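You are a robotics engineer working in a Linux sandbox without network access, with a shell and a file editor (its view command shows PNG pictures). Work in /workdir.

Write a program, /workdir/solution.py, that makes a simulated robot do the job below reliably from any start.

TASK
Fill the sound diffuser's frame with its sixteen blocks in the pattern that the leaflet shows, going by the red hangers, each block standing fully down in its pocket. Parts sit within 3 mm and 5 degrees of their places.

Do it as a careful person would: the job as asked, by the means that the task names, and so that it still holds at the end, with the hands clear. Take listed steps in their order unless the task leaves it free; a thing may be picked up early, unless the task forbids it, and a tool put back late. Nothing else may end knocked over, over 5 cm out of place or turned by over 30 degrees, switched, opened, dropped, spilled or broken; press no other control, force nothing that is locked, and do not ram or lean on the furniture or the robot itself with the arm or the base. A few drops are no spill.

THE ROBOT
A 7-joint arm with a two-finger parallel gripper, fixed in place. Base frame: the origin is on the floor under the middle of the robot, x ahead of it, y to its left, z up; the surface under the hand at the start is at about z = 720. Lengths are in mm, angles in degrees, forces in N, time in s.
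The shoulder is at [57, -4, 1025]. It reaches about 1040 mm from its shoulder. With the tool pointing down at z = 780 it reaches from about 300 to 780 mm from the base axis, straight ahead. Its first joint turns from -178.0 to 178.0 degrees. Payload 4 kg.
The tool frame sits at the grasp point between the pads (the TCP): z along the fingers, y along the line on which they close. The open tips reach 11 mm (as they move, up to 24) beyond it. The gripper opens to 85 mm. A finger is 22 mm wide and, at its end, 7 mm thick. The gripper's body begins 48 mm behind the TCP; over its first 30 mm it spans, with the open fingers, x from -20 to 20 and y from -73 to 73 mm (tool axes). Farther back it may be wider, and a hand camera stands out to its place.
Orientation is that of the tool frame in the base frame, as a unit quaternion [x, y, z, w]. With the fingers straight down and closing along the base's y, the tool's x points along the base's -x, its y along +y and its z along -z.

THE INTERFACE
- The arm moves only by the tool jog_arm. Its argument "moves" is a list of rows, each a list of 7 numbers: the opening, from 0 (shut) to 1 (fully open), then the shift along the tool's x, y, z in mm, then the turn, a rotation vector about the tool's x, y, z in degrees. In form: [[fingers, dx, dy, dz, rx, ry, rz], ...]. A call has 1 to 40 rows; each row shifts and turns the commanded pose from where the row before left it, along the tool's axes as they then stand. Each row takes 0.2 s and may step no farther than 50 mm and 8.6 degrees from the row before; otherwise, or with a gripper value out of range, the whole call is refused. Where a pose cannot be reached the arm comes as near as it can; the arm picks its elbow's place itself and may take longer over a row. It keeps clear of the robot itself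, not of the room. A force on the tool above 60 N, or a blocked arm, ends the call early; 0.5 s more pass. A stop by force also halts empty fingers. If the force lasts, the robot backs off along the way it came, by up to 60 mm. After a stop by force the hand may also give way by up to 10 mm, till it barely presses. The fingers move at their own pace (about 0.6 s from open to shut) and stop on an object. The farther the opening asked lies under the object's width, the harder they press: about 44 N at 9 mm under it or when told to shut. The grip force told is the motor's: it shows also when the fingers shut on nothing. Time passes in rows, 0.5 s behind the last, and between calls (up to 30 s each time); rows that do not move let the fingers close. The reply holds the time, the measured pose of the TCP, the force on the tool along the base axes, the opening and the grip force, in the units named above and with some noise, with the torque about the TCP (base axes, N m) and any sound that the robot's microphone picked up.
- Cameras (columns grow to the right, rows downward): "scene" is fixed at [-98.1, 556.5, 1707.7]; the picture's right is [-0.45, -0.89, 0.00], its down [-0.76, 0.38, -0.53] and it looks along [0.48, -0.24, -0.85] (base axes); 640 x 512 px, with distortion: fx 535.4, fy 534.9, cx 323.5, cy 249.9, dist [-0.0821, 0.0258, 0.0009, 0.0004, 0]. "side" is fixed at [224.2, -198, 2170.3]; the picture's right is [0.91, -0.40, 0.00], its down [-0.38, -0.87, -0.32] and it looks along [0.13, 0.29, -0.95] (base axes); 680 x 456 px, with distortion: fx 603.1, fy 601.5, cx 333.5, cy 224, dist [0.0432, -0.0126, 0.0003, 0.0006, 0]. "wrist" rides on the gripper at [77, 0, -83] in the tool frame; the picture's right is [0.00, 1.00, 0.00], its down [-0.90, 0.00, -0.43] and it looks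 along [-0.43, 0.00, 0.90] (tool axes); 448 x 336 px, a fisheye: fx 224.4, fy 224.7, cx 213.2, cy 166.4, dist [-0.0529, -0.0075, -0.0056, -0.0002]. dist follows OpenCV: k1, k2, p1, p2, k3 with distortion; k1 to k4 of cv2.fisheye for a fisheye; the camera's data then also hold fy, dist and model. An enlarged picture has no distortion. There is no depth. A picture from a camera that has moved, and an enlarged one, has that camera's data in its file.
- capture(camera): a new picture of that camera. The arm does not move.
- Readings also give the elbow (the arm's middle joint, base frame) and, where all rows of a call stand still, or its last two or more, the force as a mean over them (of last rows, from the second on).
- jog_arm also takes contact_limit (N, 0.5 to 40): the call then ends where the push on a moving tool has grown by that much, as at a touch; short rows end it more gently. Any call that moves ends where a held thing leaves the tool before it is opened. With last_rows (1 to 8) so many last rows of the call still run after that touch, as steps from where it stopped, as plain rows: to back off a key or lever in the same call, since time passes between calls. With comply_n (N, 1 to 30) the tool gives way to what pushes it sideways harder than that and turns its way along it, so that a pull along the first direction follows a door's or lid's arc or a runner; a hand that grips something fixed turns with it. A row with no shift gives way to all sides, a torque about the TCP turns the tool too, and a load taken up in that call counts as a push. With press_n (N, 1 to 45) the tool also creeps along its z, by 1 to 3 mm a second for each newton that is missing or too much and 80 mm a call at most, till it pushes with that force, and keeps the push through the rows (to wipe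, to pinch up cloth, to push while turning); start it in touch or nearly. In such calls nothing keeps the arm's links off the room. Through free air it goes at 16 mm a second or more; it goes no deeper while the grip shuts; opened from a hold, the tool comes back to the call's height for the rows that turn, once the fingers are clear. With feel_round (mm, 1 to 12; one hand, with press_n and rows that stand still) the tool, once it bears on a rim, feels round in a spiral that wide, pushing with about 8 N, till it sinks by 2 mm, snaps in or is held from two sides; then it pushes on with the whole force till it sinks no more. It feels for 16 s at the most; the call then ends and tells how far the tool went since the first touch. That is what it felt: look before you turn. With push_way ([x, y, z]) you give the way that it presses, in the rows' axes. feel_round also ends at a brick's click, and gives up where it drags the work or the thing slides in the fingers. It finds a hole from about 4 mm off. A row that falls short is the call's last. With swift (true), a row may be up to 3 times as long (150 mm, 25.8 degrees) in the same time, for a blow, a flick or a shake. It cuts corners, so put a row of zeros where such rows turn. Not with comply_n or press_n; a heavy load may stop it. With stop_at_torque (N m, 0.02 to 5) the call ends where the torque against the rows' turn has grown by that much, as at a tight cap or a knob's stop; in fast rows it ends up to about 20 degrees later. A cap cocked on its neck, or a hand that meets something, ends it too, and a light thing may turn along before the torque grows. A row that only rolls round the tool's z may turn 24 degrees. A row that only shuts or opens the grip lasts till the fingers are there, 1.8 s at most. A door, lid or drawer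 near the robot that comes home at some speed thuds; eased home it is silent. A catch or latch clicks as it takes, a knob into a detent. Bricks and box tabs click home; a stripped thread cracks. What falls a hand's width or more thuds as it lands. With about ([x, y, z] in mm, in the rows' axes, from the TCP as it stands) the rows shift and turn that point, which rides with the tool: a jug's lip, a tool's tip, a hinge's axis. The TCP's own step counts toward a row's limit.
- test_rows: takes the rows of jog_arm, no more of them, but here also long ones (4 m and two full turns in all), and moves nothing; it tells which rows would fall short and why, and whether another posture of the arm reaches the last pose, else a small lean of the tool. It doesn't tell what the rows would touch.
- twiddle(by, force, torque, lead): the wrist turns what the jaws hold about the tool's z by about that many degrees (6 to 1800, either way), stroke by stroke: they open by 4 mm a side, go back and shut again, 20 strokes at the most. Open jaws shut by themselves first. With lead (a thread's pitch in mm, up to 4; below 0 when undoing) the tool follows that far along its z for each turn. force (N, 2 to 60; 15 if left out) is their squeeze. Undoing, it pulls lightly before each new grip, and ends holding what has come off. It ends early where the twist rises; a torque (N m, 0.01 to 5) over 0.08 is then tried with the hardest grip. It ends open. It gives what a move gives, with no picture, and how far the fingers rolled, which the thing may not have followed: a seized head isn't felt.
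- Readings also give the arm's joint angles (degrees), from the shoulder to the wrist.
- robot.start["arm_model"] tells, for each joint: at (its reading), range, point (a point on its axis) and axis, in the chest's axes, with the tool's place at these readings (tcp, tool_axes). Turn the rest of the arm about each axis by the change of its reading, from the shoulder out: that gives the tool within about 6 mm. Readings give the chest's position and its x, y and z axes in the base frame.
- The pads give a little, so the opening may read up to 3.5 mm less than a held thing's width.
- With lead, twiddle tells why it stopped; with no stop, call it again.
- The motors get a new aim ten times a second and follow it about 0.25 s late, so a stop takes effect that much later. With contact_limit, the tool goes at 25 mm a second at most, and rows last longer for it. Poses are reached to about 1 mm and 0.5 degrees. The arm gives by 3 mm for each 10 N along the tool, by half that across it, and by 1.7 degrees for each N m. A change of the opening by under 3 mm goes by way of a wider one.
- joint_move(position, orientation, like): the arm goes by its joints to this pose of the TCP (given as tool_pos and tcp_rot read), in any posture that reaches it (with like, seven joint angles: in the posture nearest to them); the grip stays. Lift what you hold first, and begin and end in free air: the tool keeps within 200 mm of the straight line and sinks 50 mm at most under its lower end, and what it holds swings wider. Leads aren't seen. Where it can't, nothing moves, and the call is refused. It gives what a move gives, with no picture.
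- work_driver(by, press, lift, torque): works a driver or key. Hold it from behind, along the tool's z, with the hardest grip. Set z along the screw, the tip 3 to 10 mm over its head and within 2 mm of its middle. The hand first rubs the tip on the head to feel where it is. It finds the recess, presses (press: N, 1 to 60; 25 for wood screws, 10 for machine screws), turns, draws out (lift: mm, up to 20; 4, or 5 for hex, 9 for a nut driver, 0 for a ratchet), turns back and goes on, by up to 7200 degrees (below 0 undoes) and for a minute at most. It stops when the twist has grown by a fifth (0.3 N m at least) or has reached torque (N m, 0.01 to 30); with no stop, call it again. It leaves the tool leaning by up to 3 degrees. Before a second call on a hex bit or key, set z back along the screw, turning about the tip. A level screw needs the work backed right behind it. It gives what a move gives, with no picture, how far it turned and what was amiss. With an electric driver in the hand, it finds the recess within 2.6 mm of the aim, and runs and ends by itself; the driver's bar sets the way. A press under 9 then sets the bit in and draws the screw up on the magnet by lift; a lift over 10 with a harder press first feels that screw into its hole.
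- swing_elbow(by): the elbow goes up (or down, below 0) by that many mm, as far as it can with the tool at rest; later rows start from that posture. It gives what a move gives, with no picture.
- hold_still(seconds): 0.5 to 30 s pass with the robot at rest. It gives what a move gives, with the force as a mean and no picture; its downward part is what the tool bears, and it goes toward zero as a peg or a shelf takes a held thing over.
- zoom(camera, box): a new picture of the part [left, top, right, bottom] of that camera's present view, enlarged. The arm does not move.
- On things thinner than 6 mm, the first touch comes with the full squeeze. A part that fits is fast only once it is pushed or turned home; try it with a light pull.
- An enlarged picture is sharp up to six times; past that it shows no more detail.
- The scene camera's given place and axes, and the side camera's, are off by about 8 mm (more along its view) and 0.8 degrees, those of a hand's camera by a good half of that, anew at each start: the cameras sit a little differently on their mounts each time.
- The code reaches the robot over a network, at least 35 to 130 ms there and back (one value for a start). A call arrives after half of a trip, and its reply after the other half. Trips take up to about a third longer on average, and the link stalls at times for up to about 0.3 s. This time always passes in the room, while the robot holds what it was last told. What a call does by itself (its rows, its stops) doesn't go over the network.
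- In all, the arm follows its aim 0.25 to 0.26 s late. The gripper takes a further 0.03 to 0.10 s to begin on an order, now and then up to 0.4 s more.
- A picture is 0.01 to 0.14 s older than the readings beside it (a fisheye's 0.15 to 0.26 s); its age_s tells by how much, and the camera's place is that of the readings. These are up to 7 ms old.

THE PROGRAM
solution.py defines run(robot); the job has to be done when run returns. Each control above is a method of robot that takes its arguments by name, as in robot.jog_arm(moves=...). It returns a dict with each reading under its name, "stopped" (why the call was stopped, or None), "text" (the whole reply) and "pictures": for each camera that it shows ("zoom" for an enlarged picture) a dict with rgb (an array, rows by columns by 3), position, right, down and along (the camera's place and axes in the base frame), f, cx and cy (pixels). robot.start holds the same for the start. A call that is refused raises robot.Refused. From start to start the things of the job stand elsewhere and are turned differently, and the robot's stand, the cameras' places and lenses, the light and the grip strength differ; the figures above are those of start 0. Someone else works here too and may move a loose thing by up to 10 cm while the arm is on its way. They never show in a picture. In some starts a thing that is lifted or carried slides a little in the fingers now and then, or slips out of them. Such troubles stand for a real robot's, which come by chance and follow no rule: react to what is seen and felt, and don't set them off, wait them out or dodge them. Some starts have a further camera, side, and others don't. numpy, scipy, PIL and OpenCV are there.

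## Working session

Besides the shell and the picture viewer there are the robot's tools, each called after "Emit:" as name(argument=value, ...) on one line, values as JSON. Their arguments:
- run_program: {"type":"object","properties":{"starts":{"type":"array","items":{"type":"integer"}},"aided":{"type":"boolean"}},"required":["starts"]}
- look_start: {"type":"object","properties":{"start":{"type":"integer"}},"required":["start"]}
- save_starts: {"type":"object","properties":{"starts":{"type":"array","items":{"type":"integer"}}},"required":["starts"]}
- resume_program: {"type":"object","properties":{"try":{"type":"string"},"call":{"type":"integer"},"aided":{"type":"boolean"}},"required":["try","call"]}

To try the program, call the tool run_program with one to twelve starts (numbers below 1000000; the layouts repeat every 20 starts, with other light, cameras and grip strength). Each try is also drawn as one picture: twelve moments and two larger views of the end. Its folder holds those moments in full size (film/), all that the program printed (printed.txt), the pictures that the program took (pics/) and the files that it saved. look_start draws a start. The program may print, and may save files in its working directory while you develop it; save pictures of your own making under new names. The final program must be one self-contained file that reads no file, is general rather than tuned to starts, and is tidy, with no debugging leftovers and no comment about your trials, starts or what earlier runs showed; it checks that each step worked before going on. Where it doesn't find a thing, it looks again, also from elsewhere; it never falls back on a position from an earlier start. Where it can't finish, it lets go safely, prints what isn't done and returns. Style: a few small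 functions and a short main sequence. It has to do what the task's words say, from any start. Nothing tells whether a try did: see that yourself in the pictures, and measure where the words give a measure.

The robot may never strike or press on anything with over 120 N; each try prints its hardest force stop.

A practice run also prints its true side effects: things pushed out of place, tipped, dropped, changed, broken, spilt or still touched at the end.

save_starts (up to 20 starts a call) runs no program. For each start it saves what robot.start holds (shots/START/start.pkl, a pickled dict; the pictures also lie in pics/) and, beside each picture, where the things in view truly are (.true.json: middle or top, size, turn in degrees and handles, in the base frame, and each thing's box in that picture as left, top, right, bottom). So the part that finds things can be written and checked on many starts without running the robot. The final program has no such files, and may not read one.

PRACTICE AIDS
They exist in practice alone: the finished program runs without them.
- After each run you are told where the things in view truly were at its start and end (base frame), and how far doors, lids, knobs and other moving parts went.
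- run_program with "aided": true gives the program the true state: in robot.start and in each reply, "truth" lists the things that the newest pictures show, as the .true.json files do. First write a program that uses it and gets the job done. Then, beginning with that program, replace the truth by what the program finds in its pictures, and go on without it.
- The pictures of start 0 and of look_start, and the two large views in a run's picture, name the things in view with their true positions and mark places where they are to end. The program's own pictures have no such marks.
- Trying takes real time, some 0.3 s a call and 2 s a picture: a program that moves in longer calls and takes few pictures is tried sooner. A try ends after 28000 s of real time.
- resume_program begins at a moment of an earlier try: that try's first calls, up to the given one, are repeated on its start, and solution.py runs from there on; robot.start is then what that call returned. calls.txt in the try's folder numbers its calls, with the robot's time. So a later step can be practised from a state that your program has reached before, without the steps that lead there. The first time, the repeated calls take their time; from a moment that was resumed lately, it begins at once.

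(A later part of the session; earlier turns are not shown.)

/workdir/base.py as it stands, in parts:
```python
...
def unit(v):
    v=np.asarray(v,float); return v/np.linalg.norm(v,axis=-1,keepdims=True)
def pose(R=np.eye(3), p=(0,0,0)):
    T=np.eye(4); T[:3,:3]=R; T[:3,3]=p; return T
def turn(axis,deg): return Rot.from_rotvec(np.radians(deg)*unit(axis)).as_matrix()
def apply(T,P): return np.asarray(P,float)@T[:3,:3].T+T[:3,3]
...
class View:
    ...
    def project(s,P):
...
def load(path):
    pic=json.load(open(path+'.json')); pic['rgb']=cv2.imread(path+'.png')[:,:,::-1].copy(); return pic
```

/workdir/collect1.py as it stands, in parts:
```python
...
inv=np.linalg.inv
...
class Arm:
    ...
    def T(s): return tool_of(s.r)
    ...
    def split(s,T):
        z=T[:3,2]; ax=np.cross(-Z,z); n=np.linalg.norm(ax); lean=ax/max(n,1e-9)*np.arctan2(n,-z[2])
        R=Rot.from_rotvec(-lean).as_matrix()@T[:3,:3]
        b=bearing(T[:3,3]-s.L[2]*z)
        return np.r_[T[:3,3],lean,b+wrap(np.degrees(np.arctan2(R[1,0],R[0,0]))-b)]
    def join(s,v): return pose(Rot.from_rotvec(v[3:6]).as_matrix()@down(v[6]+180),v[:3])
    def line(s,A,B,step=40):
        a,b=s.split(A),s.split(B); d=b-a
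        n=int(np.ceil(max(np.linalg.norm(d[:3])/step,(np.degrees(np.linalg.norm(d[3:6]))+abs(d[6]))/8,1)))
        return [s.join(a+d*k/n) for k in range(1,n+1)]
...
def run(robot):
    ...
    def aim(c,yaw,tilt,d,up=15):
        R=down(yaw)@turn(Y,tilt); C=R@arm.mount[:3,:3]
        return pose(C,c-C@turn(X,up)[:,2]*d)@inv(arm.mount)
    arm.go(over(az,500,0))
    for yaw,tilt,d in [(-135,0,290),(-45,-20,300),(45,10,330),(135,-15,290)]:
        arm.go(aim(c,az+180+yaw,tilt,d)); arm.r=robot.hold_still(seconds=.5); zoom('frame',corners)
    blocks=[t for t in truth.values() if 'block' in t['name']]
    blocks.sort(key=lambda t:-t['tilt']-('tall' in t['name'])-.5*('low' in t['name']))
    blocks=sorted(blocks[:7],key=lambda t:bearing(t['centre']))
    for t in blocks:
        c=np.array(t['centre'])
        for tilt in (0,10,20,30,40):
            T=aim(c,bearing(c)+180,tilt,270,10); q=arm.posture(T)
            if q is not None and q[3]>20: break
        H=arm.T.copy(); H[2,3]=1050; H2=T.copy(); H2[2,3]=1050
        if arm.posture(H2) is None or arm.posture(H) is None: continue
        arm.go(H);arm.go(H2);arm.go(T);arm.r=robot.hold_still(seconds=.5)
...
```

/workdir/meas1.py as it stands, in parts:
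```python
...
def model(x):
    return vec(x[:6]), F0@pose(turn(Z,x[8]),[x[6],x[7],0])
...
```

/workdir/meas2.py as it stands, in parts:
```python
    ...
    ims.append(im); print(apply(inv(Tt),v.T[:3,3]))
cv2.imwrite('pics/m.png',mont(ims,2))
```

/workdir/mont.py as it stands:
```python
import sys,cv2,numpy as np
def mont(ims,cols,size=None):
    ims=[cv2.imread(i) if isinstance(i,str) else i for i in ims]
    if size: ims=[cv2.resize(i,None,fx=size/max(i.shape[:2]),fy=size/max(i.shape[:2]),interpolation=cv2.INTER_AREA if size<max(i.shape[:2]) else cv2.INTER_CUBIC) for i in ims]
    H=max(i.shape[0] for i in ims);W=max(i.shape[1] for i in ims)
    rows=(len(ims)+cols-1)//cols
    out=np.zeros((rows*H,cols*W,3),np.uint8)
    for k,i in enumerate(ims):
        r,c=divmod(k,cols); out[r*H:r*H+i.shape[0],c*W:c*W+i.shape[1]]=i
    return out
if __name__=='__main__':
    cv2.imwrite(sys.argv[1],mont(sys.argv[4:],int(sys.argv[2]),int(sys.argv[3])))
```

```bash
cd /workdir; cat runs/005*/log.txt
```

```text
jump 8.5 [ 0.  -0.6 -0.3] [ 0.1 -0.1 -0.1] [-0.3, 0.5, -0.6] 85.0 None
cmd 10.8 [0.6 1.5 0.8] [ 0.1 -0.1 -0.1] [0.6, 0.5, 0.7] 85.0 None
  hold 11.8 [0.7 1.5 0.8] [ 0.1 -0.1 -0.1] [0.6, 0.2, -0.1] 85.0 None
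  hold 12.9 [0.7 1.5 0.8] [-0.  -0.1 -0.1] [0.0, 0.3, 0.0] 85.0 None
  zero 14.6 [0.6 1.5 0.8] [ 0.1 -0.1 -0.1] [0.6, -0.3, 0.5] 85.0 None
cmd 16.6 [1.1 1.9 0.7] [ 0.1 -0.1 -0.1] [0.5, 0.7, 0.2] 85.0 None
  hold 17.7 [1.1 2.  0.9] [ 0.1 -0.1 -0.1] [-0.5, 0.4, 1.0] 85.0 None
  hold 18.7 [1.1 2.  0.9] [ 0.1 -0.1 -0.1] [0.4, 0.3, -0.4] 85.0 None
  zero 20.4 [2.  2.6 2.1] [-0.  -0.1 -0.1] [-0.3, 0.8, 0.1] 85.0 None
cmd 23.1 [0.9 0.9 0.9] [-0.  -0.2 -0.1] [-0.6, 0.6, 0.0] 85.0 None
  hold 24.1 [0.9 0.9 0.9] [ 0.1 -0.1 -0.1] [0.4, -0.6, -0.8] 85.0 None
  hold 25.2 [0.9 0.9 0.8] [ 0.1 -0.1 -0.1] [-0.4, -0.7, -0.1] 85.0 None
  zero 26.9 [0.2 2.2 0.9] [ 0.1 -0.1 -0.1] [0.2, -0.2, -0.6] 85.0 None
cmd+2 28.8 [0.5 0.4 0.6] [-0.  -0.1 -0.1] [-0.4, -0.5, 0.5] 85.0 None
  corr 29.6 [ 1.2  0.  -0.9] [ 0.1 -0.1 -0.1] [0.1, 0.2, 1.4] 85.0 None
  corr 30.3 [-1.2  0.1  1.3] [-0.2  0.3  0.3] [-0.2, -0.5, -0.2] 85.0 None
cmd+2 32.0 [-0.8  1.   1.5] [-0.2  0.3  0.3] [0.1, 0.0, -0.1] 85.0 None
  corr 32.8 [-0.5 -0.3 -0.2] [ 0.1 -0.1 -0.1] [-0.8, 0.1, -0.5] 85.0 None
  corr 33.5 [-0.1 -0.2 -0.1] [-0.  -0.1 -0.1] [-0.4, 0.3, -0.8] 85.0 None
cmd+2 35.9 [ 0.9 -0.7 -0.2] [ 0.1 -0.1 -0.1] [0.1, 0.4, -0.8] 85.0 None
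  corr 36.6 [-0.6  0.  -0.4] [-0.  -0.1 -0.1] [-0.1, -0.4, -0.4] 85.0 None
  corr 37.3 [ 0.3  0.3 -0.4] [-0.2  0.3  0.3] [0.2, -0.2, -0.2] 85.0 None
  small 38.1 [ 0.3  0.3 -0.4] [-0.2  0.3  0.3] [-0.1, -0.9, 0.1] 85.0 None
  small 38.8 [ 0.3  0.3 -0.3] [-0.2  0.3  0.3] [-0.5, 0.4, 0.6] 85.0 None
  small 39.6 [ 1.2  0.8 -0.5] [-0.2  0.3  0.3] [0.3, -0.6, -0.6] 85.0 None
  small 40.3 [ 1.1  0.7 -0.5] [-0.2  0.3  0.3] [-0.8, 0.1, -0.2] 85.0 None
over 42.8 [-0.8 -0.5 -1.4] [ 0.2 -0.4 -0.1] [0.0, 0.5, 0.1] 85.0 None
touch 85 44.9 [-0.2 -0.2 29.1] [ 0.1 -0.3 -0.1] [-0.6, 0.2, 0.7] 85.0 stopped in row 4: the force on the tool changed by as much as was asked; the commanded pose now lies on the row's line, as far along as the tool got
[379.7, 190.1, 730.9]
  hold 46.0 [-0.1 -0.3 29. ] [ 0.1 -0.3 -0. ] [-0.7, -0.4, 0.4] 85.0 None
  up10 46.7 [ 0.3 -0.5 19.3] [ 0.3 -0.2 -0. ] [0.8, -0.2, -0.2] 85.0 None
over 48.0 [-1.1 -0.2  0.2] [-0.1  0.1 -0.1] [0.4, -0.1, 0.5] 50.0 None
touch 50 49.7 [-1.3 -0.9 19.3] [-0.1  0.1 -0.1] [0.0, -0.9, 0.7] 50.3 stopped in row 3: the force on the tool changed by as much as was asked; the commanded pose now lies on the row's line, as far along as the tool got
[378.5, 190.4, 740.7]
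  hold 50.8 [-1.3 -0.9 19.2] [-0.1  0.1 -0.1] [0.0, -0.6, 1.5] 50.3 None
  up10 51.5 [-1.5 -0.6  8.9] [-0.1  0.1 -0.1] [0.1, -0.7, 0.5] 50.3 None
over 52.9 [0.7 0.1 0.7] [-0.1  0.1 -0.1] [-0.3, 0.2, 0.9] 40.1 None
touch 40 54.5 [ 0.8 -0.  17.5] [-0.1  0.1 -0.1] [1.1, -0.7, 0.1] 40.1 stopped in row 3: the force on the tool changed by as much as was asked; the commanded pose now lies on the row's line, as far along as the tool got
[380.7, 190.3, 742.5]
  hold 55.5 [ 0.7 -0.1 17.5] [-0.1  0.1 -0.1] [-0.6, 0.2, 0.3] 40.2 None
  up10 56.3 [-0.1 -0.3  7. ] [-0.   0.2 -0.1] [0.9, -0.2, -0.5] 40.0 None
over 57.6 [0.6 1.  0.5] [ 0.1 -0.1  0.2] [-1.0, 0.6, 0.2] 0.0 None
touch 0 59.1 [ 1.2  1.2 16. ] [ 0.1 -0.1  0.2] [-0.3, 0.4, 1.4] 0.0 stopped in row 3: the force on the tool changed by as much as was asked; the commanded pose now lies on the row's line, as far along as the tool got
time: 59.1
tool_pos: [381.5, 189.3, 744.0]
tcp_rot: [0.985, 0.172, -0.001, -0.001]
force: [-0.3, 0.4, 1.4]
wrist_torque: [-0.02, -0.01, 0.01]
gripper_width: 0.0
grip_force: 32.9
joint angles: [25.9, 39.9, -6.0, 120.6, 10.8, 20.2, -20.8]
elbow: [303.0, 112.9, 1349.1]
joints allow a turn about the tool's z of: [230.0, -250.0]
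chest position: [0.1, -0.1, 1024.8]
chest axes: [[1.0, 0.0, 0.0], [0.0, 1.0, 0.0], [0.0, 0.0, 1.0]]
stopped in row 3: the force on the tool changed by as much as was asked; the commanded pose now lies on the row's line, as far along as the tool got
  hold 60.2 [ 1.2  1.2 16. ] [ 0.1 -0.1  0.2] [-0.3, 0.3, 0.5] 0.0 None
  up10 60.9 [0.8 0.7 6.4] [ 0.1 -0.1  0.2] [-0.1, 1.1, 0.5] 0.0 None
```

```bash
cd /workdir; sed -e 's/for a,r,t in \[(-48.*/for a,r,t in [(-40,480,20),(-14,480,20),(14,480,20),(40,480,20),(36,680,20),(12,680,20),(-12,680,20),(-36,680,20)]:/' -e "s/; print('go',T.*//" -e 's/blocks\[:7\]/blocks[:6]/' collect1.py > solution.py; cp solution.py collect2.py; grep -n "for a,r,t\|D=inv(T)" solution.py
```

```text
72:        D=inv(T)@s.T
85:    for a,r,t in [(-40,480,20),(-14,480,20),(14,480,20),(40,480,20),(36,680,20),(12,680,20),(-12,680,20),(-36,680,20)]:
```

Emit:
run_program(starts=[1,2,5,13,15,19], aided=true)

```text
start 1: the program ran to its end; ended at 90 s after 62 calls; force stops 0; side effects: none; picture: runs/006_start1/film.png
truly, at the start (base frame, mm): diffuser frame middle [418.0, -130.0, 736.0], turned -69.0 degrees; low diffuser block middle [420.0, -453.0, 744.0], turned -16.0 degrees; medium diffuser block middle [452.0, -371.0, 769.0], turned -102.0 degrees; short diffuser block middle [308.0, -510.0, 740.0], turned -82.0 degrees; tall diffuser block middle [621.0, -495.0, 772.0], turned -82.0 degrees; tall diffuser block middle [487.0, -449.0, 781.0], turned -40.0 degrees; short diffuser block middle [470.0, -526.0, 756.0], turned -94.0 degrees; medium diffuser block middle [626.0, -414.0, 760.0], turned -90.0 degrees; low diffuser block middle [412.0, -306.0, 735.0], turned -10.0 degrees; short diffuser block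 middle [369.0, 220.0, 756.0], turned -24.0 degrees; tall diffuser block middle [618.0, 87.0, 772.0], turned 89.0 degrees; low diffuser block middle [372.0, 98.0, 740.0], turned 90.0 degrees; medium diffuser block middle [429.0, 46.0, 740.0], turned -111.0 degrees; medium diffuser block middle [623.0, 175.0, 760.0], turned 113.0 degrees; low diffuser block middle [513.0, 403.0, 735.0], turned 90.0 degrees; tall diffuser block middle [660.0, 289.0, 772.0], turned 130.0 degrees
truly, at the end (base frame, mm): diffuser frame middle [418.0, -130.0, 736.0], turned -69.0 degrees; low diffuser block middle [420.0, -453.0, 744.0], turned -16.0 degrees; medium diffuser block middle [452.0, -371.0, 769.0], turned -102.0 degrees; short diffuser block middle [308.0, -510.0, 740.0], turned -82.0 degrees; tall diffuser block middle [621.0, -495.0, 772.0], turned -82.0 degrees; tall diffuser block middle [487.0, -449.0, 781.0], turned -40.0 degrees; short diffuser block middle [470.0, -526.0, 756.0], turned -94.0 degrees; medium diffuser block middle [626.0, -414.0, 760.0], turned -90.0 degrees; low diffuser block middle [412.0, -306.0, 735.0], turned -10.0 degrees; short diffuser block middle [369.0, 220.0, 756.0], turned -24.0 degrees; tall diffuser block middle [618.0, 87.0, 772.0], turned 89.0 degrees; low diffuser block middle [372.0, 98.0, 740.0], turned 90.0 degrees; medium diffuser block middle [429.0, 46.0, 740.0], turned -111.0 degrees; medium diffuser block middle [623.0, 175.0, 760.0], turned 113.0 degrees; low diffuser block middle [513.0, 403.0, 735.0], turned 90.0 degrees; tall diffuser block middle [660.0, 289.0, 772.0], turned 130.0 degrees
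16

start 2: the program ran to its end; ended at 85 s after 62 calls; force stops 0; side effects: none; picture: runs/006_start2/film.png
truly, at the start (base frame, mm): diffuser frame middle [417.0, 368.0, 736.0], turned 139.0 degrees; low diffuser block middle [571.0, 93.0, 744.0], turned -90.0 degrees; medium diffuser block middle [574.0, 211.0, 769.0], turned 50.0 degrees; short diffuser block middle [740.0, 3.0, 747.0], turned 105.0 degrees; tall diffuser block middle [774.0, 129.0, 781.0], turned -153.0 degrees; tall diffuser block middle [767.0, 284.0, 740.0], turned 50.0 degrees; short diffuser block middle [680.0, 139.0, 756.0], turned 93.0 degrees; medium diffuser block middle [585.0, 330.0, 740.0], turned -53.0 degrees; low diffuser block middle [490.0, 140.0, 740.0], turned 54.0 degrees; short diffuser block middle [133.0, 539.0, 756.0], turned 79.0 degrees; tall diffuser block middle [298.0, 654.0, 781.0], turned 46.0 degrees; low diffuser block middle [241.0, 522.0, 741.0], turned 153.0 degrees; medium diffuser block middle [328.0, 541.0, 760.0], turned 163.0 degrees; medium diffuser block middle [285.0, 734.0, 760.0], turned 135.0 degrees; low diffuser block middle [106.0, 688.0, 744.0], turned 136.0 degrees; tall diffuser block middle [217.0, 805.0, 772.0], turned -87.0 degrees
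truly, at the end (base frame, mm): diffuser frame middle [417.0, 368.0, 736.0], turned 139.0 degrees; low diffuser block middle [571.0, 93.0, 744.0], turned -90.0 degrees; medium diffuser block middle [574.0, 211.0, 769.0], turned 50.0 degrees; short diffuser block middle [740.0, 3.0, 747.0], turned 105.0 degrees; tall diffuser block middle [774.0, 129.0, 781.0], turned -153.0 degrees; tall diffuser block middle [767.0, 284.0, 740.0], turned 50.0 degrees; short diffuser block middle [680.0, 139.0, 756.0], turned 93.0 degrees; medium diffuser block middle [585.0, 330.0, 740.0], turned -53.0 degrees; low diffuser block middle [490.0, 140.0, 740.0], turned 54.0 degrees; short diffuser block middle [133.0, 539.0, 756.0], turned 79.0 degrees; tall diffuser block middle [298.0, 654.0, 781.0], turned 46.0 degrees; low diffuser block middle [241.0, 522.0, 741.0], turned 153.0 degrees; medium diffuser block middle [328.0, 541.0, 760.0], turned 163.0 degrees; medium diffuser block middle [285.0, 734.0, 760.0], turned 135.0 degrees; low diffuser block middle [106.0, 688.0, 744.0], turned 136.0 degrees; tall diffuser block middle [217.0, 805.0, 772.0], turned -87.0 degrees
16

start 5: the program ran to its end; ended at 91 s after 67 calls; force stops 0; side effects: none; picture: runs/006_start5/film.png
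truly, at the start (base frame, mm): diffuser frame middle [520.0, -85.0, 736.0], turned -76.0 degrees; low diffuser block middle [470.0, -454.0, 744.0], turned -106.0 degrees; medium diffuser block middle [570.0, -324.0, 769.0], turned -90.0 degrees; short diffuser block middle [575.0, -611.0, 747.0], turned -27.0 degrees; tall diffuser block middle [766.0, -513.0, 772.0], turned 177.0 degrees; tall diffuser block middle [646.0, -426.0, 781.0], turned 167.0 degrees; short diffuser block middle [570.0, -476.0, 756.0], turned -94.0 degrees; medium diffuser block middle [764.0, -367.0, 760.0], turned -74.0 degrees; low diffuser block middle [501.0, -284.0, 742.0], turned 62.0 degrees; short diffuser block middle [421.0, 227.0, 747.0], turned -122.0 degrees; tall diffuser block middle [714.0, 239.0, 772.0], turned -72.0 degrees; low diffuser block middle [497.0, 151.0, 741.0], turned -23.0 degrees; medium diffuser block middle [560.0, 228.0, 769.0], turned 95.0 degrees; medium diffuser block middle [628.0, 279.0, 769.0], turned 77.0 degrees; low diffuser block middle [424.0, 404.0, 735.0], turned 157.0 degrees; tall diffuser block middle [619.0, 443.0, 772.0], turned 63.0 degrees
truly, at the end (base frame, mm): diffuser frame middle [520.0, -85.0, 736.0], turned -76.0 degrees; low diffuser block middle [470.0, -454.0, 744.0], turned -106.0 degrees; medium diffuser block middle [570.0, -324.0, 769.0], turned -90.0 degrees; short diffuser block middle [575.0, -611.0, 747.0], turned -27.0 degrees; tall diffuser block middle [766.0, -513.0, 772.0], turned 177.0 degrees; tall diffuser block middle [646.0, -426.0, 781.0], turned 167.0 degrees; short diffuser block middle [570.0, -476.0, 756.0], turned -94.0 degrees; medium diffuser block middle [764.0, -367.0, 760.0], turned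 -74.0 degrees; low diffuser block middle [501.0, -284.0, 742.0], turned 62.0 degrees; short diffuser block middle [421.0, 227.0, 747.0], turned -122.0 degrees; tall diffuser block middle [714.0, 239.0, 772.0], turned -72.0 degrees; low diffuser block middle [497.0, 151.0, 741.0], turned -23.0 degrees; medium diffuser block middle [560.0, 228.0, 769.0], turned 95.0 degrees; medium diffuser block middle [628.0, 279.0, 769.0], turned 77.0 degrees; low diffuser block middle [424.0, 404.0, 735.0], turned 157.0 degrees; tall diffuser block middle [619.0, 443.0, 772.0], turned 63.0 degrees
16

start 13: the program ran to its end; ended at 89 s after 57 calls; force stops 0; side effects: none; picture: runs/006_start13/film.png
truly, at the start (base frame, mm): diffuser frame middle [497.0, -6.0, 736.0], turned 90.0 degrees; low diffuser block middle [450.0, -298.0, 744.0], turned 78.0 degrees; medium diffuser block middle [540.0, -178.0, 760.0], turned 81.0 degrees; short diffuser block middle [328.0, -311.0, 747.0], turned -158.0 degrees; tall diffuser block middle [596.0, -426.0, 781.0], turned -91.0 degrees; tall diffuser block middle [596.0, -350.0, 781.0], turned -88.0 degrees; short diffuser block middle [528.0, -381.0, 756.0], turned 110.0 degrees; medium diffuser block middle [610.0, -195.0, 760.0], turned -112.0 degrees; low diffuser block middle [351.0, -233.0, 735.0], turned -101.0 degrees; short diffuser block middle [390.0, 327.0, 752.0], turned 108.0 degrees; tall diffuser block middle [679.0, 298.0, 748.0], turned -69.0 degrees; low diffuser block middle [492.0, 144.0, 735.0], turned -162.0 degrees; medium diffuser block middle [497.0, 247.0, 769.0], turned -142.0 degrees; medium diffuser block middle [556.0, 336.0, 769.0], turned -101.0 degrees; low diffuser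 block middle [365.0, 399.0, 735.0], turned 12.0 degrees; tall diffuser block middle [545.0, 511.0, 772.0], turned 52.0 degrees
truly, at the end (base frame, mm): diffuser frame middle [497.0, -6.0, 736.0], turned 90.0 degrees; low diffuser block middle [450.0, -298.0, 744.0], turned 78.0 degrees; medium diffuser block middle [540.0, -178.0, 760.0], turned 81.0 degrees; short diffuser block middle [328.0, -311.0, 747.0], turned -158.0 degrees; tall diffuser block middle [596.0, -426.0, 781.0], turned -91.0 degrees; tall diffuser block middle [596.0, -350.0, 781.0], turned -88.0 degrees; short diffuser block middle [528.0, -381.0, 756.0], turned 110.0 degrees; medium diffuser block middle [610.0, -195.0, 760.0], turned -112.0 degrees; low diffuser block middle [351.0, -233.0, 735.0], turned -101.0 degrees; short diffuser block middle [390.0, 327.0, 752.0], turned 108.0 degrees; tall diffuser block middle [679.0, 298.0, 748.0], turned -69.0 degrees; low diffuser block middle [492.0, 144.0, 735.0], turned -162.0 degrees; medium diffuser block middle [497.0, 247.0, 769.0], turned -142.0 degrees; medium diffuser block middle [556.0, 336.0, 769.0], turned -101.0 degrees; low diffuser block middle [365.0, 399.0, 735.0], turned 12.0 degrees; tall diffuser block middle [545.0, 511.0, 772.0], turned 52.0 degrees
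16

start 15: the program ran to its end; ended at 95 s after 67 calls; force stops 0; side effects: none; picture: runs/006_start15/film.png
truly, at the start (base frame, mm): diffuser frame middle [379.0, 318.0, 736.0], turned -173.0 degrees; low diffuser block middle [609.0, 92.0, 744.0], turned -89.0 degrees; medium diffuser block middle [620.0, 246.0, 769.0], turned 49.0 degrees; short diffuser block middle [656.0, -19.0, 752.0], turned 108.0 degrees; tall diffuser block middle [915.0, 242.0, 772.0], turned 31.0 degrees; tall diffuser block middle [712.0, 232.0, 781.0], turned 35.0 degrees; short diffuser block middle [721.0, 78.0, 756.0], turned 43.0 degrees; medium diffuser block middle [671.0, 328.0, 764.0], turned 20.0 degrees; low diffuser block middle [498.0, 123.0, 740.0], turned 175.0 degrees; short diffuser block middle [136.0, 527.0, 756.0], turned -71.0 degrees; tall diffuser block middle [362.0, 573.0, 740.0], turned -128.0 degrees; low diffuser block middle [192.0, 420.0, 735.0], turned 179.0 degrees; medium diffuser block middle [245.0, 469.0, 760.0], turned 174.0 degrees; medium diffuser block middle [258.0, 654.0, 769.0], turned 76.0 degrees; low diffuser block middle [47.0, 546.0, 735.0], turned 33.0 degrees; tall diffuser block middle [189.0, 726.0, 781.0], turned -114.0 degrees
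truly, at the end (base frame, mm): diffuser frame middle [379.0, 318.0, 736.0], turned -173.0 degrees; low diffuser block middle [609.0, 92.0, 744.0], turned -89.0 degrees; medium diffuser block middle [620.0, 246.0, 769.0], turned 49.0 degrees; short diffuser block middle [656.0, -19.0, 752.0], turned 108.0 degrees; tall diffuser block middle [915.0, 242.0, 772.0], turned 31.0 degrees; tall diffuser block middle [712.0, 232.0, 781.0], turned 35.0 degrees; short diffuser block middle [721.0, 78.0, 756.0], turned 43.0 degrees; medium diffuser block middle [671.0, 328.0, 764.0], turned 20.0 degrees; low diffuser block middle [498.0, 123.0, 740.0], turned 175.0 degrees; short diffuser block middle [136.0, 527.0, 756.0], turned -71.0 degrees; tall diffuser block middle [362.0, 573.0, 740.0], turned -128.0 degrees; low diffuser block middle [192.0, 420.0, 735.0], turned 179.0 degrees; medium diffuser block middle [245.0, 469.0, 760.0], turned 174.0 degrees; medium diffuser block middle [258.0, 654.0, 769.0], turned 76.0 degrees; low diffuser block middle [47.0, 546.0, 735.0], turned 33.0 degrees; tall diffuser block middle [189.0, 726.0, 781.0], turned -114.0 degrees
16

start 19: the program ran to its end; ended at 89 s after 57 calls; force stops 0; side effects: none; picture: runs/006_start19/film.png
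truly, at the start (base frame, mm): diffuser frame middle [390.0, -119.0, 736.0], turned -98.0 degrees; low diffuser block middle [375.0, -424.0, 744.0], turned -52.0 degrees; medium diffuser block middle [438.0, -384.0, 769.0], turned -173.0 degrees; short diffuser block middle [405.0, -579.0, 752.0], turned 78.0 degrees; tall diffuser block middle [519.0, -669.0, 772.0], turned -117.0 degrees; tall diffuser block middle [662.0, -448.0, 740.0], turned 138.0 degrees; short diffuser block middle [470.0, -526.0, 756.0], turned -94.0 degrees; medium diffuser block middle [610.0, -404.0, 760.0], turned 15.0 degrees; low diffuser block middle [374.0, -319.0, 739.0], turned -166.0 degrees; short diffuser block middle [377.0, 156.0, 756.0], turned 173.0 degrees; tall diffuser block middle [491.0, 33.0, 740.0], turned -152.0 degrees; low diffuser block middle [278.0, 37.0, 735.0], turned 17.0 degrees; medium diffuser block middle [403.0, 42.0, 760.0], turned 83.0 degrees; medium diffuser block middle [570.0, 214.0, 769.0], turned -155.0 degrees; low diffuser block middle [376.0, 239.0, 744.0], turned -131.0 degrees; tall diffuser block middle [526.0, 310.0, 781.0], turned -99.0 degrees
truly, at the end (base frame, mm): diffuser frame middle [390.0, -119.0, 736.0], turned -98.0 degrees; low diffuser block middle [375.0, -424.0, 744.0], turned -52.0 degrees; medium diffuser block middle [438.0, -384.0, 769.0], turned -173.0 degrees; short diffuser block middle [405.0, -579.0, 752.0], turned 78.0 degrees; tall diffuser block middle [519.0, -669.0, 772.0], turned -117.0 degrees; tall diffuser block middle [662.0, -448.0, 740.0], turned 138.0 degrees; short diffuser block middle [470.0, -526.0, 756.0], turned -94.0 degrees; medium diffuser block middle [610.0, -404.0, 760.0], turned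 15.0 degrees; low diffuser block middle [374.0, -319.0, 739.0], turned -166.0 degrees; short diffuser block middle [377.0, 156.0, 756.0], turned 173.0 degrees; tall diffuser block middle [491.0, 33.0, 740.0], turned -152.0 degrees; low diffuser block middle [278.0, 37.0, 735.0], turned 17.0 degrees; medium diffuser block middle [403.0, 42.0, 760.0], turned 83.0 degrees; medium diffuser block middle [570.0, 214.0, 769.0], turned -155.0 degrees; low diffuser block middle [376.0, 239.0, 744.0], turned -131.0 degrees; tall diffuser block middle [526.0, 310.0, 781.0], turned -99.0 degrees
16
```

```bash
ls /workdir/runs
```

```text
002_start0
003_start0
004_start14
005_start0
006_start1
006_start13
006_start15
006_start19
006_start2
006_start5
```

```bash
cd /workdir; cat > ds.py <<'EOF'
from base import *
from scipy.optimize import least_squares
RUNS={14:'runs/004_start14',**{s:f'runs/006_start{s}' for s in (1,2,5,13,15,19)}}
def vec(x): return pose(Rot.from_rotvec(np.radians(x[3:6])).as_matrix(),x[:3])
def sample(img,uv):
    return cv2.remap(img,uv[...,0].astype(np.float32),uv[...,1].astype(np.float32),cv2.INTER_LINEAR,borderMode=cv2.BORDER_REPLICATE)
def cal(d):
    fr=[t for t in d['truth'] if 'frame' in t['name']][0]
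    F0=pose(turn(Z,fr['yaw']),[*fr['centre'][:2],720])@pose(p=[0,11,0])
    pics=[p for t,p,r in d['pics'] if t=='frame']
    t=np.linspace(-88,88,30); P=[];D=[];N=[]
    for k in range(4):
        R=turn(Z,90*k); P.append(np.c_[t,np.full_like(t,98),np.full_like(t,32)]@R.T); D.append(np.tile(R[:,0],(30,1))); N.append(np.tile(R[:,1],(30,1)))
    P,D,N=np.vstack(P),np.vstack(D),np.vstack(N)
    x=np.zeros(10); model=lambda x:(vec(x[:6]), F0@pose(turn(Z,x[8]),[x[6],x[7],x[9]]))
    for rad in [14,10,6,4,3,3]:
        fix,F=model(x); obs=[]
        for pic in pics:
            v=View(pic,fix); img=cv2.GaussianBlur(v.rgb.astype(np.float32),(0,0),0.7)
            uv=v.project(apply(F,P)); dd=unit(v.project(apply(F,P+D))-uv); n=dd[:,::-1]*[1,-1]
            n*=np.sign(((v.project(apply(F,P+N))-uv)*n).sum(1))[:,None]
            s=np.arange(-rad,rad+.01,.25); prof=sample(img,uv[:,None]+s[None,:,None]*n[:,None])
            g=-(np.gradient(prof[...,0]*1.0-prof[...,2]*.6,axis=1))*4
            i=g.argmax(1); ok=(g.max(1)>5)&(i>0)&(i<len(s)-1)&(uv>3).all(1)&(uv<444).all(1)
            obs.append((ok,uv+s[i][:,None]*n,n))
        def res(x):
            fix,F=model(x)
            return np.concatenate([(((View(pic,fix).project(apply(F,P))-q)*n).sum(1))[ok] for pic,(ok,q,n) in zip(pics,obs)])
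        x=least_squares(res,x,loss='cauchy',f_scale=rad/6).x
    print(x.round(2),np.median(abs(res(x))).round(2))
    return model(x)
def get(s):
    d=pickle.load(open(RUNS[s]+'/data.pkl','rb'))
    try: d['fix'],d['F']=pickle.load(open(f'cal{s}_.pkl','rb'))
    except FileNotFoundError:
        d['fix'],d['F']=cal(d); pickle.dump((d['fix'],d['F']),open(f'cal{s}_.pkl','wb'))
    return d
EOF
cat > col.py <<'EOF'
from ds import *
import itertools
from mont import mont
C=np.array(list(itertools.product((-1,1),repeat=3)))
cols={'low':(0,200,200),'short':(0,100,255),'medium':(200,160,0),'tall':(20,20,120),'frame':(255,0,255),'rest':(150,150,150)}
plots=[np.full((700,800,3),255,np.uint8) for _ in range(3)]
S={k:[] for k in cols}
for s in RUNS:
    d=get(s)
    vs=[(t,View(p,d['fix'])) for t,p,r in d['pics']]
    ring=apply(d['F'],[[130*np.cos(a)*1.3,130*np.sin(a)*1.3,0] for a in np.arange(0,6.28,.05)])
    refs=[np.median(sample(v.rgb,v.project(ring)[None])[0],0) for t,v in vs if t=='frame' ]
    ref=np.median(refs,0); print(s,ref,[r.round() for r in refs])
    for t,v in vs:
        L=np.log((cv2.GaussianBlur(v.rgb.astype(np.float32),(0,0),.6)+4)/(ref+4)); f=np.dstack([L[...,0]-L[...,1],L[...,2]-L[...,1],L[...,1]])
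        lab=np.zeros(v.rgb.shape[:2],np.uint8); objs=[]
        for b in d['truth']:
            k=b['name'].split()[0]
            if k=='diffuser': P=apply(d['F'],C*[98,98,16]+[0,0,16]); i=5
            elif b['tilt']==0: P=apply(pose(turn(Z,b['yaw']),b['centre']),C*np.array(b['size'])/2); i=list(cols).index(k)+1
            else: P=C*50+np.array(b['centre']); i=9
            objs.append((-np.linalg.norm(P.mean(0)-v.T[:3,3])-(1000 if i==5 else 0),P,i))
        for _,P,i in sorted(objs,key=lambda o:o[0]):
            h=cv2.convexHull(np.clip(v.project(P),-2000,2000).round().astype(np.int32)); cv2.fillConvexPoly(lab,h,i); cv2.polylines(lab,[h],True,9,4 if t=='survey' else 9)
        if t=='survey': lab[185:]=9; lab[:,:25]=9; lab[:,410:]=9; lab[:50,:90]=9;lab[:50,340:]=9
        else: lab[380:]=9
        for k,i in zip(cols,[1,2,3,4,5,0]):
            x=f[lab==i]
            if len(x): S[k].append(x[np.random.choice(len(x),min(len(x),150 if i else 500),replace=False)])
for k in ['rest','frame','tall','low','short','medium']:
    x=np.vstack(S[k])
    for im,(lo,hi) in zip(plots,[(-.25,9),(-1,-.25),(-9,-1)]):
        for a in x[(x[:,2]>lo)&(x[:,2]<=hi)]: cv2.circle(im,(int(400+a[0]*400),int(200-a[1]*400)),1,cols[k],-1)
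for im in plots:
    for q in np.arange(-1,1.01,.25): cv2.line(im,(int(400+q*400),0),(int(400+q*400),700),(0,0,0) if q==0 else (220,220,220)); cv2.line(im,(0,int(200-q*400)),(800,int(200-q*400)),(0,0,0) if q==0 else (220,220,220))
cv2.imwrite('pics/m.png',mont(plots,2))
EOF
python3 col.py
```

```text
[ 2.75 -3.   -1.27 -0.04 -0.12  0.23 -0.45  0.73 -0.81 -0.46] 0.21
14 [133.   142.75 133.5 ] [array([141., 152., 142.]), array([128., 137., 128.]), array([138., 148., 140.]), array([119., 130., 121.])]
[-4.59  0.47 -5.61 -0.06 -0.01 -0.34  1.15  0.03  0.92 -0.17] 0.24
1 [152.75 155.25 135.75] [array([151., 153., 135.]), array([154., 155., 134.]), array([152., 156., 136.]), array([154., 158., 138.])]
[ 1.24 -1.86  1.63  0.16  0.09  0.33 -0.28 -0.47 -0.19  0.14] 0.23
2 [128.5  137.75 122.5 ] [array([124., 133., 118.]), array([133., 142., 127.]), array([120., 130., 116.]), array([134., 143., 128.])]
[-0.65  1.63 -8.78 -0.02 -0.02  0.19 -0.48  0.92  0.25 -0.71] 0.21
5 [145.5  151.75 141.  ] [array([148., 154., 142.]), array([140., 144., 133.]), array([149., 155., 145.]), array([144., 150., 140.])]
[ 0.29 -0.92 -2.6   0.24  0.26  0.6   0.4  -0.85 -0.71 -0.9 ] 0.22
13 [145.5  144.75 123.5 ] [array([143., 141., 121.]), array([144., 143., 121.]), array([154., 152., 130.]), array([148., 146., 126.])]
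[-2.33  0.48  5.03  0.09  0.27 -0.43  1.05  0.45  0.97 -0.97] 0.23
15 [174.5  172.75 144.  ] [array([154., 153., 126.]), array([179., 178., 148.]), array([172., 172., 143.]), array([177., 174., 145.])]
[-2.03  0.32  9.7   0.41 -0.54  0.25  0.59  0.3   0.18 -0.41] 0.17
19 [166.   163.   142.75] [array([167., 163., 142.]), array([175., 170., 148.]), array([156., 152., 132.]), array([165., 163., 143.])]
```

View /workdir/pics/m.png

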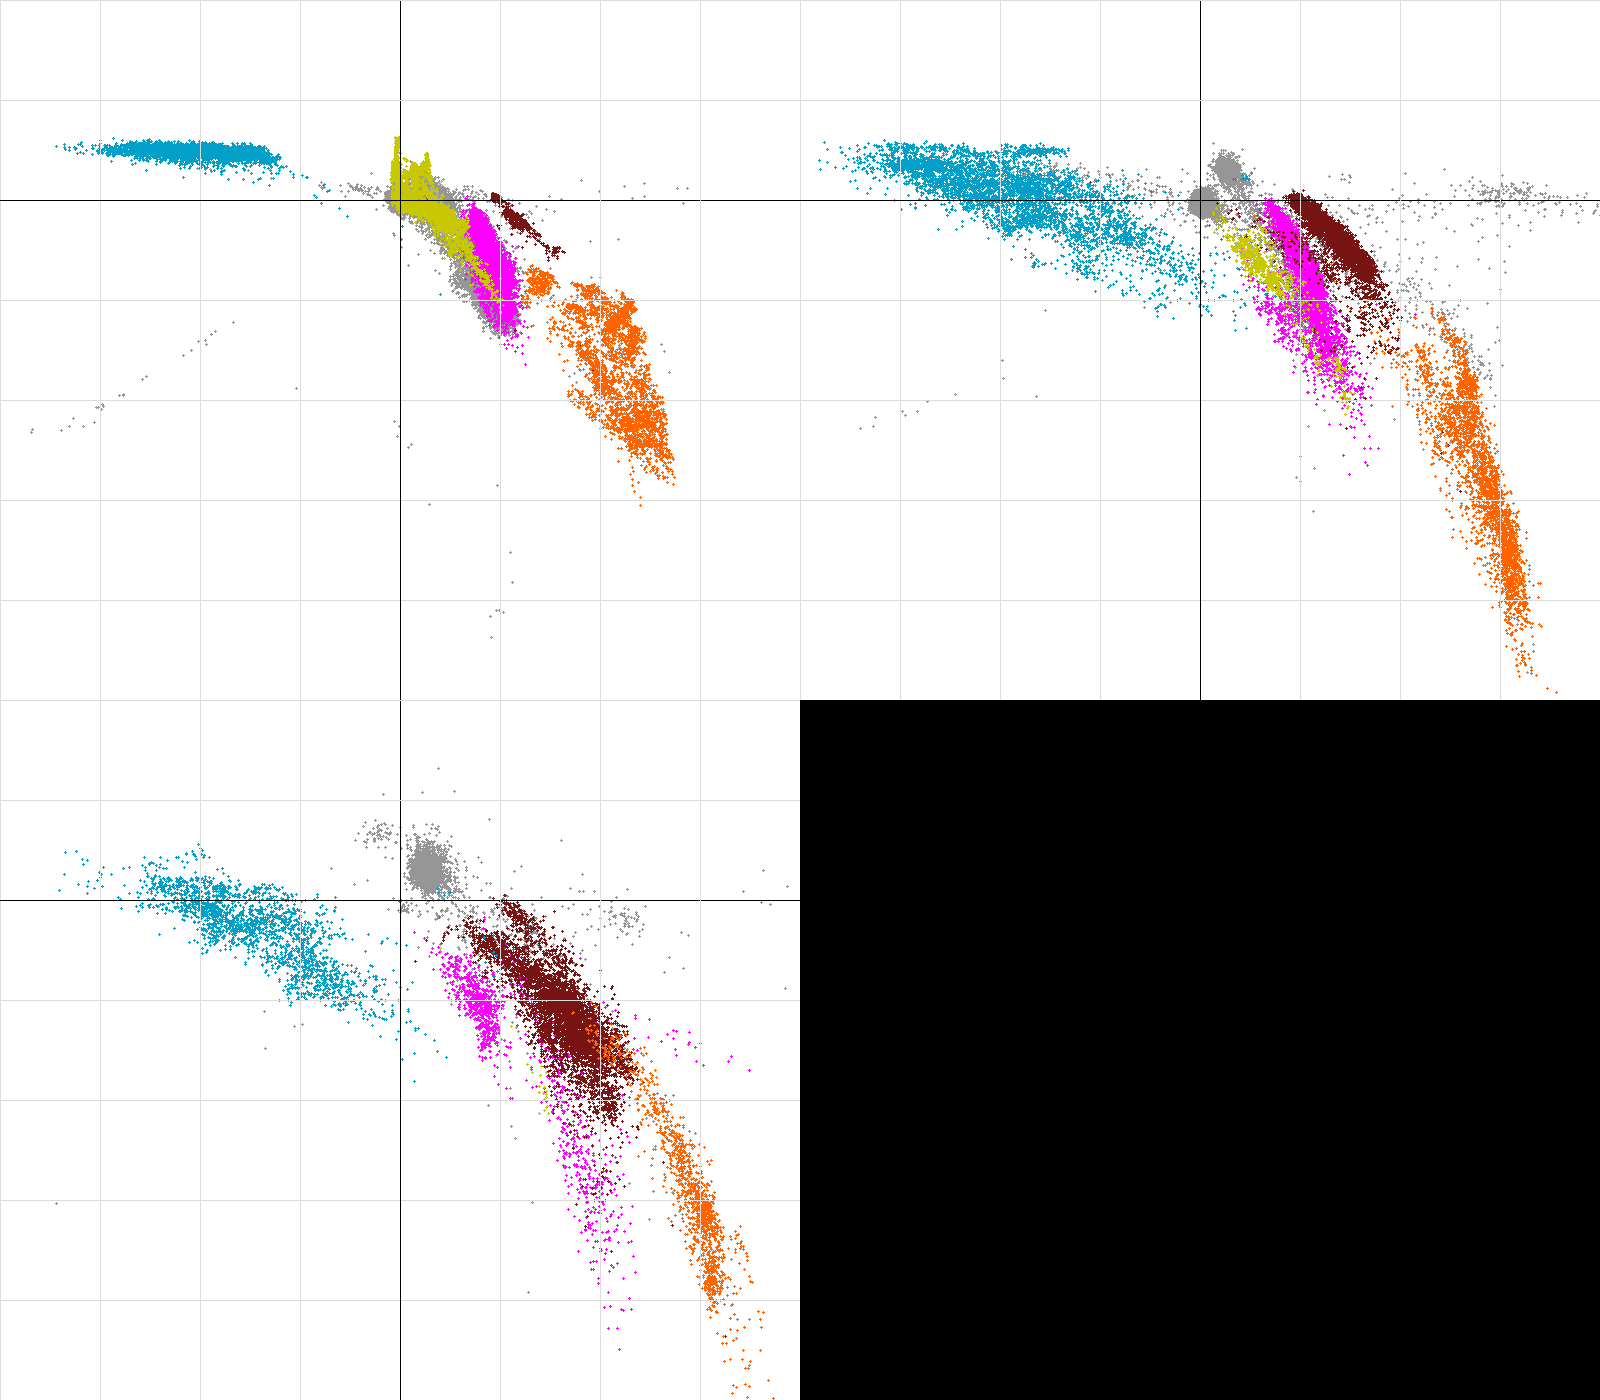

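```bash
mkdir -p /workdir/src; cd /workdir/src; cat > a_geom.py <<'EOF'
"""Fill the sound diffuser's frame with its sixteen blocks, as the leaflet's plan shows.

Lengths are in mm, angles in degrees; a pose is a 4x4 matrix in the base frame.
"""
import itertools
from dataclasses import dataclass

import cv2
import numpy as np
from numpy.linalg import inv, norm
from scipy.optimize import least_squares, linear_sum_assignment
from scipy.spatial.transform import Rotation

X, Y, Z = np.eye(3)
SIGNS = np.array(list(itertools.product((-1.0, 1.0), repeat=3)))

# The kit. The blocks are listed in the order of the leaflet's steps.
HEIGHT = {"cream": 30.0, "orange": 55.0, "teal": 80.0, "brown": 105.0}
WIDTH, BEVEL = 40.0, 1.0
FRAME_HALF = np.array([98.0, 98.0, 16.0])
PITCH, POCKET_DEPTH = 45.0, 12.0
LEAFLET_HALF, LEAFLET_LEAN = np.array([213.0, 155.5, 1.0]), 60.5
PLAN_SCALE = 0.485
TABLE_Z, BOARD = 720.0, 9.0


class Trouble(Exception):
    """A step did not work out, so the table has to be looked at anew."""


# ---------------------------------------------------------------- geometry

def unit(v):
    return v / np.maximum(norm(v, axis=-1, keepdims=True), 1e-9)


def wrap(angle):
    return (angle + 180) % 360 - 180


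def ramp(x, zero, one):
    return np.clip((x - zero) / (one - zero), 0, 1)


def pose(place=(0, 0, 0), turn=(0, 0, 0)):
    """Poses from places and rotation vectors; either may be a stack."""
    place, turn = np.broadcast_arrays(np.asarray(place, float), np.radians(turn))
    T = np.zeros(place.shape[:-1] + (4, 4))
    T[..., :3, :3] = Rotation.from_rotvec(turn.reshape(-1, 3).copy()).as_matrix().reshape(T.shape[:-2] + (3, 3))
    T[..., :3, 3], T[..., 3, 3] = place, 1
    return T


def turned(vector):
    return pose(turn=vector)


def from_axes(x, y, z, place):
    T = pose(place)
    T[:3, :3] = Rotation.from_matrix(np.column_stack([x, y, z])).as_matrix()
    return T


def nudged(T, step):
    """T shifted by step[:3] and turned about its own origin by step[3:], in base axes."""
    return pose(T[..., :3, 3] + step[..., :3], step[..., 3:]) @ pose(-T[..., :3, 3]) @ T


def apply(T, points):
    return np.asarray(points, float) @ T[:3, :3].T + T[:3, 3]


def turn_of(T):
    return Rotation.from_matrix(T[..., :3, :3]).as_rotvec(degrees=True)


def angle_between(a, b):
    return np.degrees(np.arctan2(norm(np.cross(a, b), axis=-1), np.sum(a * b, axis=-1)))


@dataclass(eq=False)
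class Box:
    """A cuboid; kind names the colour that it shows."""
    T: np.ndarray
    half: np.ndarray
    kind: str = ""

    @property
    def middle(self):
        return self.T[:3, 3]

    def corners(self, margin=0.0):
        return apply(self.T, SIGNS * (self.half + margin))

    def at(self, T):
        return Box(T, self.half, self.kind)

    def hides(self, eye, points):
        """Whether the box lies between the eye and each of the points."""
        eye, points = apply(inv(self.T), eye), apply(inv(self.T), points)
        way = points - eye + 1e-9
        a, b = (-self.half - eye) / way, (self.half - eye) / way
        enter, leave = np.minimum(a, b).max(-1), np.maximum(a, b).min(-1)
        return (enter < leave) & (enter < 1) & (leave > 0)


def block(kind, T):
    return Box(T, np.array([WIDTH, WIDTH, HEIGHT[kind]]) / 2, kind)


def gaps(A, a, B, b):
    """Lower bounds of the distances between boxes with poses A, B and half sizes a, b."""
    R = A[:, :3, :3].transpose(0, 2, 1) @ B[:, :3, :3]
    t = np.einsum("nji,nj->ni", A[:, :3, :3], B[:, :3, 3] - A[:, :3, 3])
    S, i, j = abs(R), [1, 2, 0], [2, 0, 1]
    faces_a = abs(t) - a - np.einsum("nij,nj->ni", S, b)
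    faces_b = abs(np.einsum("nij,ni->nj", R, t)) - b - np.einsum("nij,ni->nj", S, a)
    edges = (abs(t[:, j, None] * R[:, i] - t[:, i, None] * R[:, j]) - a[:, i, None] * S[:, j] - a[:, j, None] * S[:, i]
             - b[:, None, i] * S[:, :, j] - b[:, None, j] * S[:, :, i])
    edges = np.where(S < 0.999, edges / np.sqrt(np.maximum(1 - R * R, 1e-3)), -np.inf)
    return np.max([faces_a.max(1), faces_b.max(1), edges.max((1, 2))], axis=0)


def clearances(poses, parts, obstacles, enough=40.0):
    """For each pose of a body made of parts, its least distance from the obstacles."""
    least = np.full(len(poses), enough)
    if obstacles:
        A, a = poses[:, None] @ np.array([p.T for p in parts]), np.array([p.half for p in parts])
        B, b = np.array([o.T for o in obstacles]), np.array([o.half for o in obstacles])
        local = np.einsum("oji,npoj->npoi", B[:, :3, :3], A[:, :, None, :3, 3] - B[:, :3, 3])
        rough = norm(np.maximum(abs(local) - b, 0), axis=-1) - norm(a, axis=1)[:, None]
        n, p, o = np.nonzero(rough < enough)
        if len(n):
            np.minimum.at(least, n, gaps(A[n, p], a[p], B[o], b[o]))
    return least


EOF
cat > b_view.py <<'EOF'
# ---------------------------------------------------------------- pictures

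def camera_pose(picture):
    return from_axes(picture["right"], picture["down"], picture["along"], picture["position"])


def sample(image, uv, outside=0):
    """The image's values at the pixel places uv."""
    flat = np.asarray(uv, np.float32).reshape(-1, 2)
    padded = np.pad(flat, ((0, 1024 - len(flat) % 1024), (0, 0))).reshape(-1, 1024, 2)
    values = cv2.remap(image, padded, None, cv2.INTER_LINEAR, borderValue=(outside,) * 3)
    return values.reshape((-1,) + image.shape[2:])[:len(flat)].reshape(uv.shape[:-1] + image.shape[2:])


def colour_maps(rgb, table_rgb):
    """How much each pixel looks like each material, going by its colour against the table's."""
    log = np.log((rgb + 4) / (table_rgb + 4)).astype(np.float32)
    light = log[..., 1]
    red, blue = log[..., 0] - light, log[..., 2] - light
    rosy = red + 0.4 * blue + 0.07 * ramp(light, -0.8, -1.4)
    table = ramp(np.hypot(red, blue), 0.075, 0.045) * ramp(light, 0.4, 0.3) * ramp(light, -1.3, -1.0)
    orange = ramp(red + 0.18 * light, 0.31, 0.37) * ramp(blue, -0.10, -0.16)
    brown = (ramp(rosy, 0.19, 0.23) * ramp(rosy, 0.52, 0.44) * ramp(light, 0.15, 0.0) * ramp(red, 0.1, 0.15)
             * (1 - orange))
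    teal = ramp(red + 0.5 * blue, -0.07, -0.13) * ramp(red, 0.08, 0.02) * ramp(abs(blue + 0.08), 0.38, 0.28)
    cream = ((1 - table) * (1 - teal) * ramp(red - blue, 0.32, 0.25) * ramp(red, 0.18, 0.15)
             * ramp(light, -0.1, 0.05))
    wood = ramp(red - blue, 0.14, 0.2) * ramp(red, 0.1, 0.14) * ramp(rosy, 0.24, 0.2) * (1 - cream) * (1 - orange)
    hanger = ramp(rosy, 0.42, 0.5) * ramp(blue, -0.22, -0.14)
    return dict(table=table, cream=cream, orange=orange, teal=teal, brown=brown, wood=wood, hanger=hanger,
                light=light)


class View:
    """A picture with its camera; hand holds the boxes of the gripper that were in the way."""

    def __init__(self, picture, hand=()):
        self.rgb = cv2.GaussianBlur(picture["rgb"].astype(np.float32), (0, 0), 0.6)
        self.size = np.array(self.rgb.shape[1::-1])
        self.stated = self.T = camera_pose(picture)
        self.focal = np.array([picture["f"], picture.get("fy", picture["f"])])
        self.centre = np.array([picture["cx"], picture["cy"]])
        self.model, self.dist = picture.get("model"), picture.get("dist")
        self.hand, self.maps, self.clear = list(hand), {}, None

    @property
    def eye(self):
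        return self.T[:3, 3]

    def project(self, points):
        local = (points - self.eye) @ self.T[:3, :3]
        side, depth, k = local[..., :2], local[..., 2], self.dist
        off = np.sqrt(np.einsum("...i,...i", side, side)) + 1e-9
        if self.model == "fisheye":
            r = np.minimum(np.arctan2(off, depth), 1.35)
            r = r * np.polyval([k[3], k[2], k[1], k[0], 1], r * r)
        else:
            r = off / np.maximum(depth, 1e-3)
            if self.model:
                r = r * np.polyval([k[4], k[1], k[0], 1], np.minimum(r * r, 1.5))
        return side * (r / off)[..., None] * self.focal + self.centre

    def outline(self, boxes, margin=0.0):
        """The mask of the pixels that the boxes cover."""
        mask = np.zeros(self.rgb.shape[:2], np.uint8)
        for box in boxes:
            corners = box.corners(margin)
            points = np.vstack([corners, (corners[:, None] + corners).reshape(-1, 3) / 2])
            points = points[(points - self.eye) @ self.T[:3, 2] > 5]
            if len(points) > 2:
                uv = np.clip(self.project(points), -5000, 5000)
                cv2.fillConvexPoly(mask, cv2.convexHull(uv.round().astype(np.int32)), 1)
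        return mask.astype(np.float32)

    def develop(self, table_rgb, mount_error=np.eye(4)):
        """Correct the camera's pose, and tell the materials and the pixels that show the room."""
        self.T = self.stated @ mount_error
        self.maps = colour_maps(self.rgb, table_rgb)
        self.clear = 1 - self.outline(self.hand, 2.0)
        if self.model == "fisheye":
            rows, columns = np.indices(self.clear.shape)
            self.clear *= np.hypot(columns - self.centre[0], rows - self.centre[1]) < 0.98 * self.focal[0]
        return self

    def sees(self, points):
        return sample(self.clear, self.project(points)) > 0.99


EOF
cat > c_hand.py <<'EOF'
# ---------------------------------------------------------------- the hand and the arm

def tip_reach(opening):
    return float(np.interp(opening, [0, 40, 50, 65, 85], [24.0, 22.5, 20.7, 17.5, 11.0]))


def span(x, y, z):
    low, high = np.sort([x, y, z], axis=1).T
    return Box(pose((low + high) / 2), (high - low) / 2)


def finger_boxes(opening):
    """The two fingers with their links, in the tool frame."""
    pad, tip, boxes = opening / 2, tip_reach(opening), []
    for side in (-1, 1):
        boxes += [span((-11, 11), (side * pad, side * (pad + 7.5)), (tip - 8, tip)),
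                  span((-12, 12), (side * pad, side * (pad + 16)), (tip - 36, tip - 6)),
                  span((-15, 15), (side * pad, side * (pad + 32)), (tip - 56, tip - 34))]
    return boxes + [span((-20, 20), (-min(pad + 40, 74), min(pad + 40, 74)), (-115, tip - 54))]


def hand_boxes(opening):
    """The fingers, the wrist and the cameras, in the tool frame."""
    return finger_boxes(opening) + [span((-40, 40), (-45, 45), (-150, -72)), span((-47, 47), (-47, 47), (-360, -150)),
                                    span((40, 102), (-18, 18), (-135, -72)), span((40, 88), (-52, 52), (-205, -140)),
                                    span((-60, -35), (-22, 22), (-140, -78))]


EOF
cd ..; cat > t1.py <<'EOF'
import pickle,glob,sys
exec(''.join(open(f).read() for f in sorted(glob.glob('src/[a-y]_*.py'))))
from mont import mont
RUNS={14:'runs/004_start14',**{s:f'runs/006_start{s}' for s in (1,2,5,13,15,19)}}
def tool_of(r):
    T=pose(r['tool_pos']); T[:3,:3]=Rotation.from_quat(r['tcp_rot']).as_matrix(); return T
def get(s):
    d=pickle.load(open(RUNS[s]+'/data.pkl','rb')); d['fix'],d['F']=pickle.load(open(f'cal{s}_.pkl','rb'))
    d['views']=[]
    for t,p,r in d['pics']:
        v=View(p,[b.at(tool_of(r)@b.T) for b in finger_boxes(85)]); v.tag=t; d['views'].append(v)
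    ring=apply(d['F'],[[170*np.cos(a),170*np.sin(a),0] for a in np.arange(0,6.28,.05)])
    d['ref']=np.median([np.median(sample(v.rgb,v.project(ring)),0) for v in d['views'] if v.tag=='frame'],0)
    for v in d['views']: v.develop(d['ref'],d['fix'])
    return d
PAL=dict(table=(0,90,0),cream=(255,255,255),orange=(0,130,255),teal=(255,200,0),brown=(200,0,160),wood=(60,130,130),hanger=(0,0,255))
def lab(v): return np.clip(sum(v.maps[k][...,None]*np.array(c) for k,c in PAL.items())*v.clear[...,None]+(1-v.clear[...,None])*v.rgb[...,::-1]*.7+(1-v.clear[...,None])*np.array([80,0,0]),0,255).astype(np.uint8)
def bgr(v): return np.clip(v.rgb[...,::-1],0,255).astype(np.uint8).copy()
if __name__=='__main__':
    ims=[]
    for s,k in [(2,5),(15,6),(19,2),(13,5),(1,1),(5,7)]:
        v=get(s)['views'][k]; ims+=[bgr(v),lab(v)]
    cv2.imwrite('pics/m.png',mont(ims,4))
EOF
python3 t1.py
```

```text
(no output)
```

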